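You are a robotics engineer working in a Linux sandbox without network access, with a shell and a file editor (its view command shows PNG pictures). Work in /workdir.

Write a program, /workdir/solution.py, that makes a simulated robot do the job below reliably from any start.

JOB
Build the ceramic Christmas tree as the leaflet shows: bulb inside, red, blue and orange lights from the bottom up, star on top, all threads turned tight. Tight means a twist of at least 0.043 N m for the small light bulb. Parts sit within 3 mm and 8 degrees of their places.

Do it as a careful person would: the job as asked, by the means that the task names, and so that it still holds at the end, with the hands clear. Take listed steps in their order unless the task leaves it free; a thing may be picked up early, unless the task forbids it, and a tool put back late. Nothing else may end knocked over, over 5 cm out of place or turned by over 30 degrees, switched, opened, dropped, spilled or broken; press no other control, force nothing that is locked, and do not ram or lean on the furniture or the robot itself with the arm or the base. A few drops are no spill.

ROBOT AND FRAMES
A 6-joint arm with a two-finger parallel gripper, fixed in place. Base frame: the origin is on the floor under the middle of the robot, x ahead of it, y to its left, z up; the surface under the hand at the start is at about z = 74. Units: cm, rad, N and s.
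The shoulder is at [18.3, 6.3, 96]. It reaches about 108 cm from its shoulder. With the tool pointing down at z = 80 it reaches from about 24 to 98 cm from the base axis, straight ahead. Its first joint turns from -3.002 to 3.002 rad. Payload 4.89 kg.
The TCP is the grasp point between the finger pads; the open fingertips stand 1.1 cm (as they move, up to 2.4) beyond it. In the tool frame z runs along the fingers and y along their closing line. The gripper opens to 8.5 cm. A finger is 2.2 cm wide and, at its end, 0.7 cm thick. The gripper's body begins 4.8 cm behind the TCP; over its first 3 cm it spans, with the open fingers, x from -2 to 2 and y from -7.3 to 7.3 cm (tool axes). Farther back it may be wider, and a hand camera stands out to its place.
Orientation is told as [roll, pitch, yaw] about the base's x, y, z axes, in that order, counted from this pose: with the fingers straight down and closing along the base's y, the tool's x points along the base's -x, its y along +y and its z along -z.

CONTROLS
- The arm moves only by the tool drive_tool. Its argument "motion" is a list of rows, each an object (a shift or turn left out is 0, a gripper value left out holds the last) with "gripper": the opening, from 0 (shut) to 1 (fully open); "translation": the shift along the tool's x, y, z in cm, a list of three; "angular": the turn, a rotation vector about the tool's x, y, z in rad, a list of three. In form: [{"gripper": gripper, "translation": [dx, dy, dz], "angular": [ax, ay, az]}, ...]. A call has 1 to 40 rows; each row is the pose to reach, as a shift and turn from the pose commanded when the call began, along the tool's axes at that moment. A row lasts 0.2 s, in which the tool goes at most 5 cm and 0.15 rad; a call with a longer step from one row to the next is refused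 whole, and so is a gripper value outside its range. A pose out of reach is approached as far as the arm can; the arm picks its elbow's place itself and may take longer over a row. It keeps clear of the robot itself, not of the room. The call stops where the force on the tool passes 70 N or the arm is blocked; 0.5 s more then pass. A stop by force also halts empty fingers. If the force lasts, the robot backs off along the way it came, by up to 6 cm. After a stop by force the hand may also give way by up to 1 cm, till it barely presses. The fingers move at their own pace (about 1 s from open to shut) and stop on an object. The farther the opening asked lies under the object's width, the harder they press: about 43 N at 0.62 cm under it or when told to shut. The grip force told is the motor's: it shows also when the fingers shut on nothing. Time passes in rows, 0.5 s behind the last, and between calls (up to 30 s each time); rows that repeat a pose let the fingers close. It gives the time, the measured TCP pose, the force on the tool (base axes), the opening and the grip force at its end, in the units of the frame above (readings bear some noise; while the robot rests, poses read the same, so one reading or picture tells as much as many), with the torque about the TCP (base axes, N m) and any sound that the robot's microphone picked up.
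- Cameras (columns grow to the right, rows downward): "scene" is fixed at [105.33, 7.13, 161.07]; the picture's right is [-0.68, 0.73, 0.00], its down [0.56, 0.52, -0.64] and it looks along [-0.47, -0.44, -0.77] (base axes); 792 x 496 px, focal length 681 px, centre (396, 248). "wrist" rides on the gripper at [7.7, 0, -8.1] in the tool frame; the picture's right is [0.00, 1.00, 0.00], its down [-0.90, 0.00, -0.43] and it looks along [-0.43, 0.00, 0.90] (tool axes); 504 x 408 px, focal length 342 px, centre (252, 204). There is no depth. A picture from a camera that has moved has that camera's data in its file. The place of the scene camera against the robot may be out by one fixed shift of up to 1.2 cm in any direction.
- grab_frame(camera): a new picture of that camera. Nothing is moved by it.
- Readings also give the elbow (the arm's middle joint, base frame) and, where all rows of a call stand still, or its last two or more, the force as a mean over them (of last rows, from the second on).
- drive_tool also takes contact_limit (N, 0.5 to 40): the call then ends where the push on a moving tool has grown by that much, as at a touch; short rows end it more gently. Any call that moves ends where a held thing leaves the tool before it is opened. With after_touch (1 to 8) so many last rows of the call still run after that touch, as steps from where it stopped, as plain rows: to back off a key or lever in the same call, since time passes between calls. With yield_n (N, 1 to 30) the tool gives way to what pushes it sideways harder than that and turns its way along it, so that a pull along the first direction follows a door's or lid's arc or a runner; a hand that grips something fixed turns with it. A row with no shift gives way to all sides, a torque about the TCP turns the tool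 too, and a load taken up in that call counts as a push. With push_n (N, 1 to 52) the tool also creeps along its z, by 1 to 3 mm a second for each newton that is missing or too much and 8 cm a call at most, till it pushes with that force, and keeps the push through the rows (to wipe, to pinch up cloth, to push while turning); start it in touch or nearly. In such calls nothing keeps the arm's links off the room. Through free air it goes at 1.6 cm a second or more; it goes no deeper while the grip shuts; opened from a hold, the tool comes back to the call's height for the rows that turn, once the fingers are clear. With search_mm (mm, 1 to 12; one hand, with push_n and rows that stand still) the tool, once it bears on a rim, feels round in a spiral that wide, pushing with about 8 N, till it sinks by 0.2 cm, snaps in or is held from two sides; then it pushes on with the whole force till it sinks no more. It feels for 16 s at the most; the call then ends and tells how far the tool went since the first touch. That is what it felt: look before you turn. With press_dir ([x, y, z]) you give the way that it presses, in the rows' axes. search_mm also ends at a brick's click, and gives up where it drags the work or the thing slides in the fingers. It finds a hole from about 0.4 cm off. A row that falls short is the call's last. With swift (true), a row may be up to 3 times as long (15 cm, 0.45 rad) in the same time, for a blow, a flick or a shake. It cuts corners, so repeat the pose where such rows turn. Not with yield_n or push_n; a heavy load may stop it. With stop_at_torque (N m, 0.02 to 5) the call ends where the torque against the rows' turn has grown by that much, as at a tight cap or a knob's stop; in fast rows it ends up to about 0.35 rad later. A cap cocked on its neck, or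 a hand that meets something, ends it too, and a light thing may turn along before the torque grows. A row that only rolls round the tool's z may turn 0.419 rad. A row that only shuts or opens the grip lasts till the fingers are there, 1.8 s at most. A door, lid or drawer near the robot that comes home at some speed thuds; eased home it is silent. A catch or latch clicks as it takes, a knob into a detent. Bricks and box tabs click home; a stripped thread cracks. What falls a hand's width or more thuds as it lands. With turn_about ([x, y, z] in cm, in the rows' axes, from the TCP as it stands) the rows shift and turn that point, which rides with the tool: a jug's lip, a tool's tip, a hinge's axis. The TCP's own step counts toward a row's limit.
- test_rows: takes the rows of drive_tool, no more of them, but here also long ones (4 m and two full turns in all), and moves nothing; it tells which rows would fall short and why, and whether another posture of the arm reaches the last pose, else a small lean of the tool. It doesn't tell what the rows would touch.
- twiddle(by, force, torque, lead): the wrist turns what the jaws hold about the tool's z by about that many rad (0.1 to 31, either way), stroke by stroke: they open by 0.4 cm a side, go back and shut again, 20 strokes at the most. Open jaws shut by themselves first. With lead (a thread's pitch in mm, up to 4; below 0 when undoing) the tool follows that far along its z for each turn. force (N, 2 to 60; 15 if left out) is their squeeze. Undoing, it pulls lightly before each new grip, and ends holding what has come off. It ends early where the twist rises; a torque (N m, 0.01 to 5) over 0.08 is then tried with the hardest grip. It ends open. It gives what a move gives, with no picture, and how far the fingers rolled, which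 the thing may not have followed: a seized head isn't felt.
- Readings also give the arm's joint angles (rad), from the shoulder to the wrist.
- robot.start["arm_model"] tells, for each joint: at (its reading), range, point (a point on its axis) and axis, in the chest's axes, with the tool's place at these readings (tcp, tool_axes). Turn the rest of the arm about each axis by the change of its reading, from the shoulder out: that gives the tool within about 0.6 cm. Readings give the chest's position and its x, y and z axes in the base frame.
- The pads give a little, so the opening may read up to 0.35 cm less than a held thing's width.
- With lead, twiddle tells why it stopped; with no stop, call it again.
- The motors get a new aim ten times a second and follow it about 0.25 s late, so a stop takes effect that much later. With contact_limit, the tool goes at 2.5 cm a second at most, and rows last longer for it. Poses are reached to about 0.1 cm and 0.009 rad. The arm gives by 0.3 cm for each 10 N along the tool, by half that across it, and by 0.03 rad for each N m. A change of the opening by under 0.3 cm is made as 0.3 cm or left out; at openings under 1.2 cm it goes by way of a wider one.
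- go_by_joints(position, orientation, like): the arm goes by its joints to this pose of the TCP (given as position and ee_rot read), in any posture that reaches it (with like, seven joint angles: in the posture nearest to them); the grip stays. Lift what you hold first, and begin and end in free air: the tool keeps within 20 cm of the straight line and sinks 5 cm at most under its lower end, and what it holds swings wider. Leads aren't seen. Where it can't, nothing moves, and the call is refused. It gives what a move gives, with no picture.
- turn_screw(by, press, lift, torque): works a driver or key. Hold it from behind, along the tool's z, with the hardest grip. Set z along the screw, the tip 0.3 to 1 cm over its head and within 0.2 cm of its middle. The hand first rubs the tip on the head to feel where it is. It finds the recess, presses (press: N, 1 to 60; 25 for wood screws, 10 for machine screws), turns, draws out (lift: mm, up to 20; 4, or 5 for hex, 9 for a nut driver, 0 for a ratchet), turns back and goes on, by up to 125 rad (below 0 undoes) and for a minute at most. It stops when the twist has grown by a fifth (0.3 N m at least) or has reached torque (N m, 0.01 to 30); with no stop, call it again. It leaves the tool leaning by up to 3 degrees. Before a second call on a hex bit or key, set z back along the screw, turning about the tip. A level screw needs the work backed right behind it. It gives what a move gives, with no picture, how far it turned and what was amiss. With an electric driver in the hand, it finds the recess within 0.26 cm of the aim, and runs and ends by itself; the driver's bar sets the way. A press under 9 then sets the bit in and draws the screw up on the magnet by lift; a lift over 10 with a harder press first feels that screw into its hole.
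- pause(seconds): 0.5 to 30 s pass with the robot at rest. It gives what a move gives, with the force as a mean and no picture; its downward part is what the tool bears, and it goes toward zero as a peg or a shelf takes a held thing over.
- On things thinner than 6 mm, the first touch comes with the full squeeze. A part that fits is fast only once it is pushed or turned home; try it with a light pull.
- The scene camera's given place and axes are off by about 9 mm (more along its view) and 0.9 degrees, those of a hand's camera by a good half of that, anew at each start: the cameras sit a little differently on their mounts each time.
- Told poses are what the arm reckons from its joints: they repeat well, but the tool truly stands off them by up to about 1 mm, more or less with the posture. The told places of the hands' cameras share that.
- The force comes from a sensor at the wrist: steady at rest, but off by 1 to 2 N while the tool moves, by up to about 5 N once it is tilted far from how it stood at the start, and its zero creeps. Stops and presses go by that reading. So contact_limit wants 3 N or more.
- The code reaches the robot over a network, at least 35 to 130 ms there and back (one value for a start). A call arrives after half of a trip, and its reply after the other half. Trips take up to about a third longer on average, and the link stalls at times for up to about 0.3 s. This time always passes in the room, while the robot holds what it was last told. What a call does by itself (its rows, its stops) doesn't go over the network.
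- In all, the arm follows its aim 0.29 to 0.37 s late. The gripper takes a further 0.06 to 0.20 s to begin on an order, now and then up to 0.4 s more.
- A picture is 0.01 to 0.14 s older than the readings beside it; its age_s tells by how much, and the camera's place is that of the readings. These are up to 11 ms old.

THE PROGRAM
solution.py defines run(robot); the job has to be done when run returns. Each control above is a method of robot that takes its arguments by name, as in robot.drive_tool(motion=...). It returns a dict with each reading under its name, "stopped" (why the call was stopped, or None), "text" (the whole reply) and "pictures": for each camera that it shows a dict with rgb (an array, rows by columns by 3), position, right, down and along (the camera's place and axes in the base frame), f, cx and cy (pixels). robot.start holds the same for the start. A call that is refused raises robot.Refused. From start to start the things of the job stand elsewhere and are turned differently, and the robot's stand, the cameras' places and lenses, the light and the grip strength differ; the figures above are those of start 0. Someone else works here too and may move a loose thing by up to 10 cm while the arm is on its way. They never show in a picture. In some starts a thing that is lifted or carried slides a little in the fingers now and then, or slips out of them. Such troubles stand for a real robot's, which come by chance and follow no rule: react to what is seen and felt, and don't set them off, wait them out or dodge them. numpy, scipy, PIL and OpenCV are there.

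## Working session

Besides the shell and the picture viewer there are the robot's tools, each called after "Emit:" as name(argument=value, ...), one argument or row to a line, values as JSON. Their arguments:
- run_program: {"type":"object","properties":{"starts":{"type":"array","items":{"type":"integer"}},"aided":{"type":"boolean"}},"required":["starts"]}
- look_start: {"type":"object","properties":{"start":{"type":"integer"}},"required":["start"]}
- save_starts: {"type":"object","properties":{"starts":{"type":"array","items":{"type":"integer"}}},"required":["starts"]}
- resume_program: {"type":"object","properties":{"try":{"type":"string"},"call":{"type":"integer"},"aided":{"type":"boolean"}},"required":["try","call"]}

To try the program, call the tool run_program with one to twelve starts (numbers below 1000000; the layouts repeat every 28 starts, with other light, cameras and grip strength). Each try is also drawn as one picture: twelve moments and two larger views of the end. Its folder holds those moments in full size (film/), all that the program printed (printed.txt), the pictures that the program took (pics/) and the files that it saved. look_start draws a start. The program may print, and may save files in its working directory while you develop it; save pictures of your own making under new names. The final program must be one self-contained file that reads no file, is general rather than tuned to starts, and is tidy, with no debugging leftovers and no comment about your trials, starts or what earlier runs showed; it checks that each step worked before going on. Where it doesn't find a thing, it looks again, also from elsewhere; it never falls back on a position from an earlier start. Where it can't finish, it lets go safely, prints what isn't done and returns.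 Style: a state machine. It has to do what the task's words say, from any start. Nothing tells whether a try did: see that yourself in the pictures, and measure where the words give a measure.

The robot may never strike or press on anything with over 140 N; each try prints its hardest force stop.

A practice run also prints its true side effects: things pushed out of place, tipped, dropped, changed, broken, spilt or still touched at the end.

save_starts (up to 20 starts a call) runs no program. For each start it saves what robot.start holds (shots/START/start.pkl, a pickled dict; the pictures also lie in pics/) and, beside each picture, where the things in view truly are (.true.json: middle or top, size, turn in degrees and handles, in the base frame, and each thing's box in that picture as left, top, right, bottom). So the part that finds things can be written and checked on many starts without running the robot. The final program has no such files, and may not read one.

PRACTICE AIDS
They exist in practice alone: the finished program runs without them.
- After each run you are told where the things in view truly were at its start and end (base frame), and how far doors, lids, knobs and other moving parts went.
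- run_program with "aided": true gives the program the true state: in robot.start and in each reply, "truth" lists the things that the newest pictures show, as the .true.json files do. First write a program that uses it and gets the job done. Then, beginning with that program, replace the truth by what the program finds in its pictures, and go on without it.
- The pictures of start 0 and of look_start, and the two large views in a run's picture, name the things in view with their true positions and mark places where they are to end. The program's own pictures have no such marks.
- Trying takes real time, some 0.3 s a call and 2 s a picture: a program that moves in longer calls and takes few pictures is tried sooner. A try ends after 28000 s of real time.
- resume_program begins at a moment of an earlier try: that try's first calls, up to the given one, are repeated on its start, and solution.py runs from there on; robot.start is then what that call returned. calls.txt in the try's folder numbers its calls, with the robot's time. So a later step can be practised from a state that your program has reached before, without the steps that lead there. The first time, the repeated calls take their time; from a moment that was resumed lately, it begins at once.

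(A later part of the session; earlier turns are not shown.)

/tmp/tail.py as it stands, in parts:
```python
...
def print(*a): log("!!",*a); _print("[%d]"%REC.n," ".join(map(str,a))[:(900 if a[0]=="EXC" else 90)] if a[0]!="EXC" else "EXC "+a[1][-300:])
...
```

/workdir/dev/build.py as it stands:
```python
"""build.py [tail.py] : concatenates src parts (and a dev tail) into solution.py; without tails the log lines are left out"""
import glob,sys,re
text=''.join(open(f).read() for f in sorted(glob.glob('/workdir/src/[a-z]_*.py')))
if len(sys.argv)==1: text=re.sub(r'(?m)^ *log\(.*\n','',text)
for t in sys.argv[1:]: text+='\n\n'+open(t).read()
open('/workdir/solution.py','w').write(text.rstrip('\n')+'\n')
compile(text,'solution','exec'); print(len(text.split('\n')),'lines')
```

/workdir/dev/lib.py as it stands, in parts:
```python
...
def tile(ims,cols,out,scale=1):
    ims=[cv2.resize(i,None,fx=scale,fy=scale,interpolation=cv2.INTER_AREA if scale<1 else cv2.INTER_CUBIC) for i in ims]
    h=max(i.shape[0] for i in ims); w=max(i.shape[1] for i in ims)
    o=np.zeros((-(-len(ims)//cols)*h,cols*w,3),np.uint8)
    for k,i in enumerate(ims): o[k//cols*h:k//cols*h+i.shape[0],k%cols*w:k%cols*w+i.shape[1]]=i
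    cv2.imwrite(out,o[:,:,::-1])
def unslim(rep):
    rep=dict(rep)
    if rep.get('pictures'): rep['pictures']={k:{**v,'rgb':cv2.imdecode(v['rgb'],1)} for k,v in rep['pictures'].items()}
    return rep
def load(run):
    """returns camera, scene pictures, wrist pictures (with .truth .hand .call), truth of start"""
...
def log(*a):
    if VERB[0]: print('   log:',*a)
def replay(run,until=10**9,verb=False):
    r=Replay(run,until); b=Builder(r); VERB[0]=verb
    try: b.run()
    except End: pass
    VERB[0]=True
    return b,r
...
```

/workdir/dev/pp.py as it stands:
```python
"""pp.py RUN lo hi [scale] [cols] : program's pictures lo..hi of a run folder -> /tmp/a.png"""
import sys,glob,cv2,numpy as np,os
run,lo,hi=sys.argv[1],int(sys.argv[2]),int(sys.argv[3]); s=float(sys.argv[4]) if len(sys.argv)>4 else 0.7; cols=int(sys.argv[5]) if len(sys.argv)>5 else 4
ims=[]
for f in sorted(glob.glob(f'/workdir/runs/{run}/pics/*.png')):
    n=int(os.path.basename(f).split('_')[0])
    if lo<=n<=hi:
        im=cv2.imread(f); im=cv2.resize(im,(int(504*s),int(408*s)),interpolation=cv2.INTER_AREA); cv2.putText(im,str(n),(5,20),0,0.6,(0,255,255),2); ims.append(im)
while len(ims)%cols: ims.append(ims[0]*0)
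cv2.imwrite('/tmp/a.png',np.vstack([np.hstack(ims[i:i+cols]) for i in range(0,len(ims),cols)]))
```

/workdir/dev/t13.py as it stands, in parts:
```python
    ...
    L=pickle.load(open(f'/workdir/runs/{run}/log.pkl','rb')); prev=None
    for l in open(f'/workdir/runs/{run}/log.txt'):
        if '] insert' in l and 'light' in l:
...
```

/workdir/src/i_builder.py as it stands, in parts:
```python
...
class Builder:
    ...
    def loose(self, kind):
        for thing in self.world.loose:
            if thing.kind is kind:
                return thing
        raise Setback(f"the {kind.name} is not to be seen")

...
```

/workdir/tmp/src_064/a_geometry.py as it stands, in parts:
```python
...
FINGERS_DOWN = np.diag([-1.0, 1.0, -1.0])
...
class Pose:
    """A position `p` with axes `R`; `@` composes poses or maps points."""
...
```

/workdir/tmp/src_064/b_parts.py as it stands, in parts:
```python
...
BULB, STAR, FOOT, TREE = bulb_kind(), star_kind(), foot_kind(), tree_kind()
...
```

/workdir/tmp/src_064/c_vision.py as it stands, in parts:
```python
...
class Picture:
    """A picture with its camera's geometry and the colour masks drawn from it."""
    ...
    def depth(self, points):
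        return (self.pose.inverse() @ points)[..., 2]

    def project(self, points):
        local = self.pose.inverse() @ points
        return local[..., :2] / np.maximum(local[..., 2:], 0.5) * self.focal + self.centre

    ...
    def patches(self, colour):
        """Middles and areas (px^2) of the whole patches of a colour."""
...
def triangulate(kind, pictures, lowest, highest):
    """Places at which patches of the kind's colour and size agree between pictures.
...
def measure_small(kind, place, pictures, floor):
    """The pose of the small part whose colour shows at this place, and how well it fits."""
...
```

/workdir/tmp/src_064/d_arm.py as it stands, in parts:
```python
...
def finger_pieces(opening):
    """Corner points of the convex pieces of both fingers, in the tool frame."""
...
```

```bash
cd /workdir/dev; python pp.py 065_start364 571 573 1.0 2; sed -n 1,60p lib.py
```

```text
"""exec the parts into this namespace"""
import glob,sys,pickle,json,time
import os
for _f in sorted(glob.glob(os.environ.get('SRC','/workdir/src')+'/[a-z]_*.py')):
    exec(compile(open(_f).read(),_f,'exec'))
np.set_printoptions(precision=2,suppress=True,linewidth=170)
def tile(ims,cols,out,scale=1):
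    ims=[cv2.resize(i,None,fx=scale,fy=scale,interpolation=cv2.INTER_AREA if scale<1 else cv2.INTER_CUBIC) for i in ims]
    h=max(i.shape[0] for i in ims); w=max(i.shape[1] for i in ims)
    o=np.zeros((-(-len(ims)//cols)*h,cols*w,3),np.uint8)
    for k,i in enumerate(ims): o[k//cols*h:k//cols*h+i.shape[0],k%cols*w:k%cols*w+i.shape[1]]=i
    cv2.imwrite(out,o[:,:,::-1])
def unslim(rep):
    rep=dict(rep)
    if rep.get('pictures'): rep['pictures']={k:{**v,'rgb':cv2.imdecode(v['rgb'],1)} for k,v in rep['pictures'].items()}
    return rep
def load(run):
    """returns camera, scene pictures, wrist pictures (with .truth .hand .call), truth of start"""
    log=pickle.load(open(f'/workdir/runs/{run}/log.pkl','rb')); cam,sc=Camera(),Camera(); S,W=[],[]; T={}
    for n,(name,kw,rep) in enumerate(log):
        if 'position' in rep: pose=Pose(rep['position'],Rotation.from_euler('xyz',rep['ee_rot']).as_matrix()@FINGERS_DOWN); op=float(np.clip(rep['opening'],0,8.5))
        for t in rep.get('truth',[]): T[(t['name'],tuple(np.round(t['centre'])))]=t
        if name=='grab_frame':
            rep=unslim(rep)
            if 'scene' in rep['pictures']: S.append(Picture(rep['pictures']['scene'],sc))
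            else:
                P=Picture(rep['pictures']['wrist'],cam,[pose@p for p in finger_pieces(op)]); P.hand=pose; P.call=n; P.truth=rep.get('truth'); W.append(P)
    pass
    return cam,S,W,list(T.values())
def draw(P,things,im=None,col=(255,0,255)):
    im=P.rgb.copy() if im is None else im
    for th in things:
        if th.kind.outline:
            for _,px,_,_ in contour(P,th.kind.outline,th.pose):
                for u in px: cv2.circle(im,tuple(np.round(u).astype(int)),0,col,1)
    return im
VERB=[True]
class End(BaseException): pass
class Replay:
    """feeds recorded replies; raises End at call `until`"""
    class Refused(Exception): pass
    def __init__(s,run,until=10**9):
        s.log=pickle.load(open(f'/workdir/runs/{run}/log.pkl','rb')); s.n=0; s.until=min(until,len(s.log)-1); s.start=unslim(s.log[0][2]); s.warned=False
    def __getattr__(s,name):
        def call(**kw):
            if s.n>=s.until: s.next=(name,kw); raise End
            s.n+=1; nm,k,rep=s.log[s.n]
            if nm!=name: print('DIVERGED',s.n,nm,name); raise End
            if nm=='drive_tool' and not s.warned and (len(k['motion'])!=len(kw['motion']) or np.abs(np.array(k['motion'][-1].get('translation',0))-kw['motion'][-1].get('translation',0)).max()>0.3):
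                print('differs at',s.n); s.warned=True
            return unslim(rep)
        return call
    def truth(s,upto=None):
        T={}
        for n,(name,kw,rep) in enumerate(s.log[:upto or s.n+1]):
            for t in rep.get('truth') or []: T[(t['name'],tuple(np.round(np.array(t['centre'])/2)))]=t
        return list(T.values())
def log(*a):
    if VERB[0]: print('   log:',*a)
def replay(run,until=10**9,verb=False):Traceback (most recent call last):
  File "/workdir/dev/pp.py", line 10, in <module>
    cv2.imwrite('/tmp/a.png',np.vstack([np.hstack(ims[i:i+cols]) for i in range(0,len(ims),cols)]))
                             ~~~~~~~~~^^^^^^^^^^^^^^^^^^^^^^^^^^^^^^^^^^^^^^^^^^^^^^^^^^^^^^^^^^^^
    return _nx.concatenate(arrs, 0, dtype=dtype, casting=casting)
           ~~~~~~~~~~~~~~~^^^^^^^^^^^^^^^^^^^^^^^^^^^^^^^^^^^^^^^
ValueError: need at least one array to concatenate
```

View /tmp/a.png

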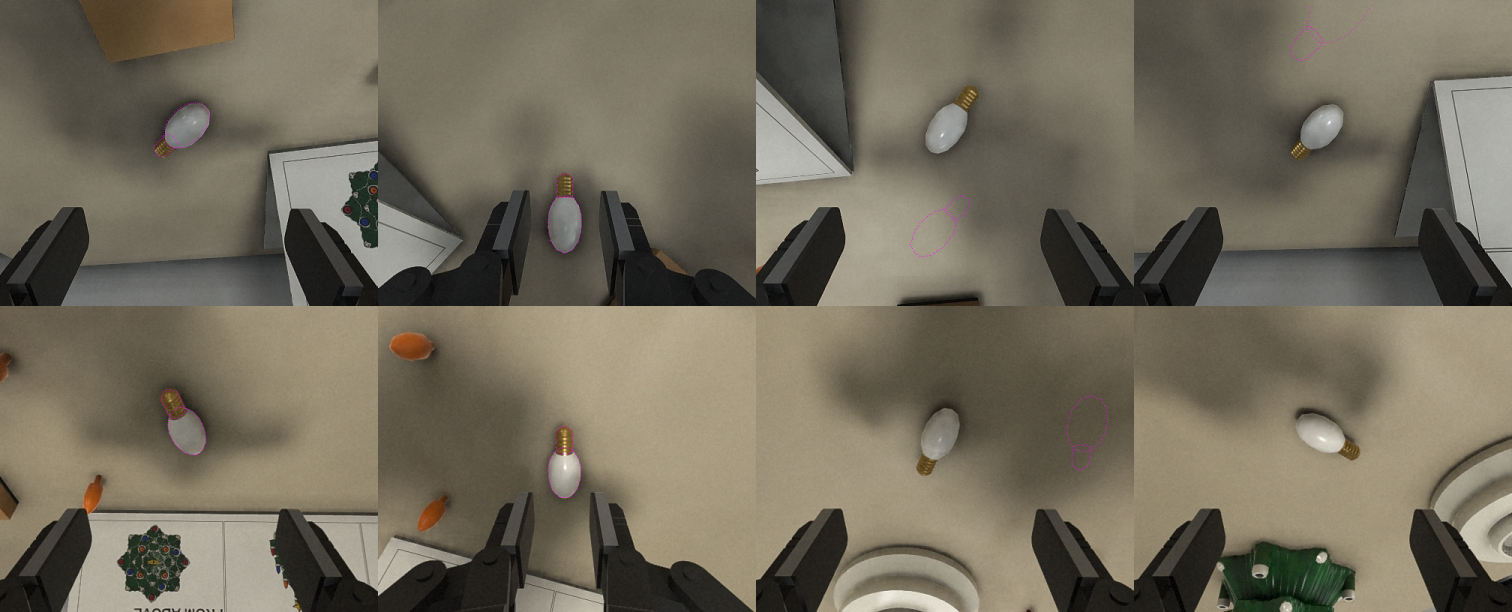

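```bash
cd /workdir/dev; cat pp.py; python pp.py 065_start364 570 575 1.0 2; python - <<'E'
from lib import *
b,r=replay('065_start364',569)
import types
w=b.world
star=b.loose(STAR)
log_=r.log
pics=[]
for n in (571,573):
    rep=log_[n-1][2]
    print(n,log_[n][0],rep['position'])
E
```

```text
"""pp.py RUN lo hi [scale] [cols] : program's pictures lo..hi of a run folder -> /tmp/a.png"""
import sys,glob,cv2,numpy as np,os
run,lo,hi=sys.argv[1],int(sys.argv[2]),int(sys.argv[3]); s=float(sys.argv[4]) if len(sys.argv)>4 else 0.7; cols=int(sys.argv[5]) if len(sys.argv)>5 else 4
ims=[]
for f in sorted(glob.glob(f'/workdir/runs/{run}/pics/*.png')):
    n=int(os.path.basename(f).split('_')[0])
    if lo<=n<=hi:
        im=cv2.imread(f); im=cv2.resize(im,(int(504*s),int(408*s)),interpolation=cv2.INTER_AREA); cv2.putText(im,str(n),(5,20),0,0.6,(0,255,255),2); ims.append(im)
while len(ims)%cols: ims.append(ims[0]*0)
cv2.imwrite('/tmp/a.png',np.vstack([np.hstack(ims[i:i+cols]) for i in range(0,len(ims),cols)]))
move_foot: the foot is not where it was
571 grab_frame [51.69, -56.74, 87.62]
573 grab_frame [50.51, -57.51, 86.68]Traceback (most recent call last):
  File "/workdir/dev/pp.py", line 10, in <module>
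    cv2.imwrite('/tmp/a.png',np.vstack([np.hstack(ims[i:i+cols]) for i in range(0,len(ims),cols)]))
                             ~~~~~~~~~^^^^^^^^^^^^^^^^^^^^^^^^^^^^^^^^^^^^^^^^^^^^^^^^^^^^^^^^^^^^
    return _nx.concatenate(arrs, 0, dtype=dtype, casting=casting)
           ~~~~~~~~~~~~~~~^^^^^^^^^^^^^^^^^^^^^^^^^^^^^^^^^^^^^^^
ValueError: need at least one array to concatenate
```

```bash
cd /workdir/dev; python - <<'E'
from lib import *
log_=pickle.load(open('/workdir/runs/065_start364/log.pkl','rb'))
ims=[unslim(log_[n][2])['pictures']['wrist']['rgb'] for n in (571,573)]
tile(ims,2,'/tmp/a.png',1.3)
b,r=replay('065_start364',569)
w=b.world; star=b.loose(STAR); print(star.pose.p, star.pose.yaw)
cam=b.arm.camera
pics=[]
for n in (571,573):
    rep=log_[n-1][2]
    pose=Pose(rep['position'],Rotation.from_euler('xyz',rep['ee_rot']).as_matrix()@FINGERS_DOWN)
    pics.append(Picture(unslim(log_[n][2])['pictures']['wrist'],cam,[pose@p for p in finger_pieces(8.5)]))
for place,views in triangulate(STAR,pics,w.table,w.table+30):
    pose,share=measure_small(STAR,place,views,w.table); print(place,len(views),pose.p,pose.tilt,share)
for P in pics: print(P.patches('yellow'), P.project(star.spot), P.depth(star.spot))
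E
sed -n '/^def triangulate/,/^def match_pattern/p' ../src/c_vision.py | head -120
```

```text
move_foot: the foot is not where it was
[ 50.79 -56.89  74.79] -0.24515603722109486
(array([[251.93, 154.62],
       [248.94, 183.28]]), array([323, 247], dtype=int32)) [251.55 169.44] 18.61271511466839
(array([[245.26, 170.97]]), array([1738], dtype=int32)) [249.17 170.92] 17.57773944403641
def triangulate(kind, pictures, lowest, highest):
    """Places at which patches of the kind's colour and size agree between pictures.

    Returns (place, pictures that show it). Of pairings that are equally good the lower is taken.
    """
    sights = [(index, picture.pose.p, picture.rays(middle), area / picture.focal ** 2)
              for index, picture in enumerate(pictures)
              for middle, area in zip(*picture.patches(kind.colour))]
    if len(sights) < 2:
        return []
    source, eyes, rays, solid = (np.array(column) for column in zip(*sights))
    along = np.array([pictures[index].pose.axis for index in source])

    def misses(place):
        offsets = place - eyes
        area = solid * np.sum(offsets * along, 1) ** 2 * np.sum(rays * along, 1)
        miss = norm(np.cross(offsets, rays)) / (0.3 + 0.06 * kind.area[1])
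        return np.where((area > kind.area[0]) & (area < kind.area[1]), miss, np.inf)

    options = []
    for i, j in itertools.combinations(range(len(sights)), 2):
        normal = np.cross(rays[i], rays[j])
        if (source[i] == source[j] or norm(normal) < 0.17
                or abs((eyes[i] - eyes[j]) @ normal) > 1.5 * norm(normal)):
            continue
        place = crossing(eyes[[i, j]], rays[[i, j]])
        miss = misses(place)
        if lowest < place[2] < highest and max(miss[i], miss[j]) < 1.0:
            support = np.sum(1.5 - miss[miss < 1.0]) - 0.06 * min(place[2] - lowest, 8.0)
            options.append((support, place, np.flatnonzero(miss < 1.0)))
    found, used = [], np.zeros(len(sights), bool)
    for _, place, members in sorted(options, key=lambda option: -option[0]):
        if len(set(source[members[~used[members]]])) >= 2:
            used[members] = True
            views = [pictures[index] for index in sorted(set(source[members]))]
            found.append((crossing(eyes[members], rays[members]), views))
    return found


def resting_axes(kind):
    """A spread of the ways in which a small part can stand, lean or lie."""
    turns = [rotation(angle * UP) for angle in np.arange(16) * np.pi / 8]
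    lying = [turn @ rotation([np.pi / 2, 0.0, 0.0]) for turn in turns]
    if kind is STAR:
        return turns[:8] + lying
    return [np.eye(3)] + lying + [turn @ rotation([0.6, 0.0, 0.0]) for turn in turns[::2]]


def measure_small(kind, place, pictures, floor):
    """The pose of the small part whose colour shows at this place, and how well it fits."""
    pictures = sorted(pictures, key=lambda picture: picture.depth(place))[:3]
    guesses = [Pose(place - kind.spot * R[:, 2], R) for R in resting_axes(kind)]
    guesses = [guess for guess in guesses if (guess @ kind.surface)[:, 2].min() > floor - 0.9]
    guesses.sort(key=lambda guess: -overlap(kind.outline, guess, pictures))
    reach = np.clip(0.5 * pictures[0].focal / pictures[0].depth(place), 3.0, 8.0)
    slack = (0.5, 0.5, 0.5, 0.4, 0.4, 0.4 if kind is STAR else 1e-3)
    fits = [fit_shape(kind.outline, guess, pictures, slack, reach, Pose(place, guess.R))
            for guess in guesses[:4]]
    fits = [fit for fit in fits if shows_colours(kind.outline, fit[0], pictures)]
    return max(fits, key=lambda fit: fit[1], default=(None, 0.0))


def match_pattern(pattern, poses, sightings, tolerance):
```

View /tmp/a.png

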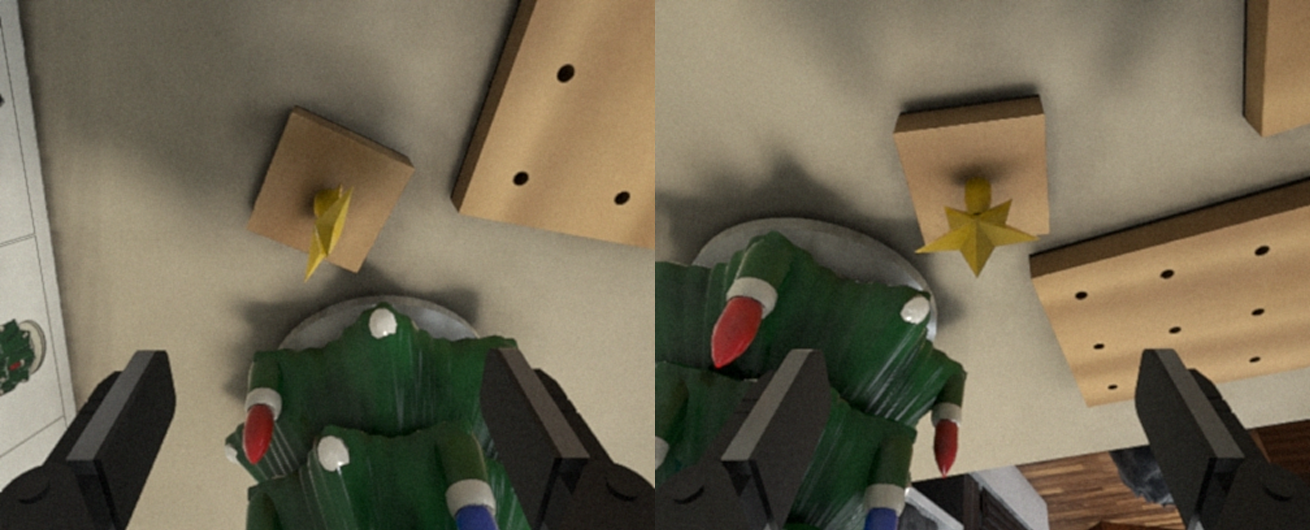

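```bash
cd /workdir/dev; grep -n "held star" ../runs/065_start356/log.txt ../runs/063_start332/log.txt; cat > q40.py <<'E'
from lib import *
import io,contextlib,re
for run in ('065_start356','063_start332','065_start338'):
    ns=[int(re.match(r'\[(\d+)\]',l).group(1)) for l in open(f'/workdir/runs/{run}/log.txt') if 'held star' in l]
    n=ns[0] if run!='065_start338' else ns[1]
    buf=io.StringIO()
    with contextlib.redirect_stdout(buf):
        b,r=replay(run,n,True)
    print(run,[l for l in buf.getvalue().splitlines() if 'held star' in l or 'DIVERG' in l or 'differs' in l])
E
time python q40.py
```

```text
../runs/065_start356/log.txt:106:[532] held star [-0. -0.  0.] turn [ 0.   -0.   -0.23]
../runs/065_start356/log.txt:108:[534] held star [-0.   -0.    0.01] turn [ 0.    0.   -0.23]
../runs/063_start332/log.txt:94:[477] held star [-0.   -0.06  0.11] turn [-0.   -0.   -0.07]
../runs/063_start332/log.txt:96:[479] held star [-0.   -0.05  0.1 ] turn [-0.   -0.   -0.07]
065_start356 ['   log: held star [-0. -0.  0.] turn [ 0.   -0.   -0.23]']
063_start332 ['   log: held star [-0.   -0.05  0.06] turn [-0. -0. -0.]']
065_start338 ['   log: held star [-0.    0.01  0.04] turn [0.01 0.   0.  ]', 'differs at 440', '   log: held star [-0.    0.05  0.09] turn [ 0.01 -0.    0.  ]']
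real	3m12.835s
user	3m12.734s
sys	0m0.748s
```

```bash
cd /workdir; cp -r src tmp/src_066; python dev/build.py; python dev/lint.py; wc -l solution.py; awk 'length>100' solution.py | head; grep -n "log(\|truth\|open(\|pickle\|imwrite\|TODO\|start [0-9]" solution.py; sed -n 1,45p solution.py
```

```text
2653 lines
undefined set()
2652 solution.py
329:TABLE_CHROMA = np.array([0.09, -0.18])      # log(R/G) and log(B/G) of the table top
337:    logs = np.log(image + 4.0)
"""Builds the ceramic Christmas tree: bulb, tree, red, blue and orange lights, star.

The hand camera is calibrated on the holes of the peg board. Every part is found by colour,
then measured by fitting its known shape to the edges in the pictures. Grasps and paths are
checked against a model of the arm and of all that stands on the table. `Builder` is the state
machine. Units are cm, rad and N, in the base frame unless said otherwise.
"""

import collections
import contextlib
import functools
import itertools

import cv2
import numpy as np
from scipy.optimize import least_squares
from scipy.sparse.csgraph import dijkstra
from scipy.spatial import ConvexHull, cKDTree
from scipy.spatial.transform import Rotation


class Setback(Exception):
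    """A step did not work out; the table has to be looked over before going on."""


# ---------------------------------------------------------------------------------------------
# Geometry
# ---------------------------------------------------------------------------------------------

UP = np.array([0.0, 0.0, 1.0])
FINGERS_DOWN = np.diag([-1.0, 1.0, -1.0])


def norm(vectors):
    return np.linalg.norm(vectors, axis=-1)


def unit(vectors):
    vectors = np.asarray(vectors, float)
    return vectors / np.maximum(norm(vectors), 1e-9)[..., None]


def wrap(angle, period=2 * np.pi):
    return (angle + period / 2) % period - period / 2
```

Emit:
run_program(
  starts=[401],
)

```text
start 401: the program ran to its end; ended at 1059 s after 473 calls; force stops 0; side effects: none; picture: runs/066_start401/film.png
truly, at the start (base frame, cm): ceramic tree foot middle [73.6, -35.1, 76.8], turned -82.0 degrees; ceramic tree middle [101.4, -45.8, 83.9], turned 57.0 degrees; red peg light middle [36.8, -71.9, 75.9], turned -19.0 degrees; red peg light middle [26.4, -50.0, 75.9], turned 57.0 degrees; red peg light middle [30.1, -68.7, 75.9], turned -128.0 degrees; red peg light middle [63.9, -65.6, 75.9], turned -124.0 degrees; blue peg light middle [65.8, -62.1, 75.9], turned 111.0 degrees; blue peg light middle [46.7, -56.6, 75.9], turned 40.0 degrees; blue peg light middle [46.7, -26.2, 75.9], turned -50.0 degrees; blue peg light middle [54.7, -34.5, 75.9], turned -12.0 degrees; orange peg light middle [55.8, -44.8, 75.9], turned -16.0 degrees; orange peg light middle [58.4, -59.3, 75.9], turned 166.0 degrees; orange peg light middle [57.4, -51.3, 75.9], turned -53.0 degrees; orange peg light middle [62.7, -54.3, 75.9], turned 51.0 degrees; tree star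 middle [50.6, -63.3, 78.1], turned 164.0 degrees; small light bulb middle [60.5, -40.0, 75.1], turned 85.0 degrees
truly, at the end (base frame, cm): ceramic tree foot middle [73.7, -35.1, 76.8], turned -86.0 degrees; ceramic tree middle [73.7, -35.0, 87.5], turned 75.0 degrees; red peg light middle [71.5, -43.1, 81.9], turned 134.0 degrees; red peg light middle [75.8, -27.0, 81.9], turned 76.0 degrees; red peg light middle [81.7, -37.2, 81.9], turned 99.0 degrees; red peg light middle [65.7, -32.9, 81.9], turned -60.0 degrees; blue peg light middle [74.5, -41.3, 86.9], turned -95.0 degrees; blue peg light middle [72.9, -28.8, 86.9], turned 25.0 degrees; blue peg light middle [79.9, -34.2, 86.9], turned -178.0 degrees; blue peg light middle [67.4, -35.9, 86.9], turned 41.0 degrees; orange peg light middle [71.5, -31.2, 91.5], turned -19.0 degrees; orange peg light middle [69.9, -37.2, 91.5], turned -107.0 degrees; orange peg light middle [75.9, -38.9, 91.5], turned 123.0 degrees; orange peg light middle [77.5, -32.8, 91.5], turned -44.0 degrees; tree star middle [73.7, -35.0, 99.6], turned 166.0 degrees
The tree is built.
```

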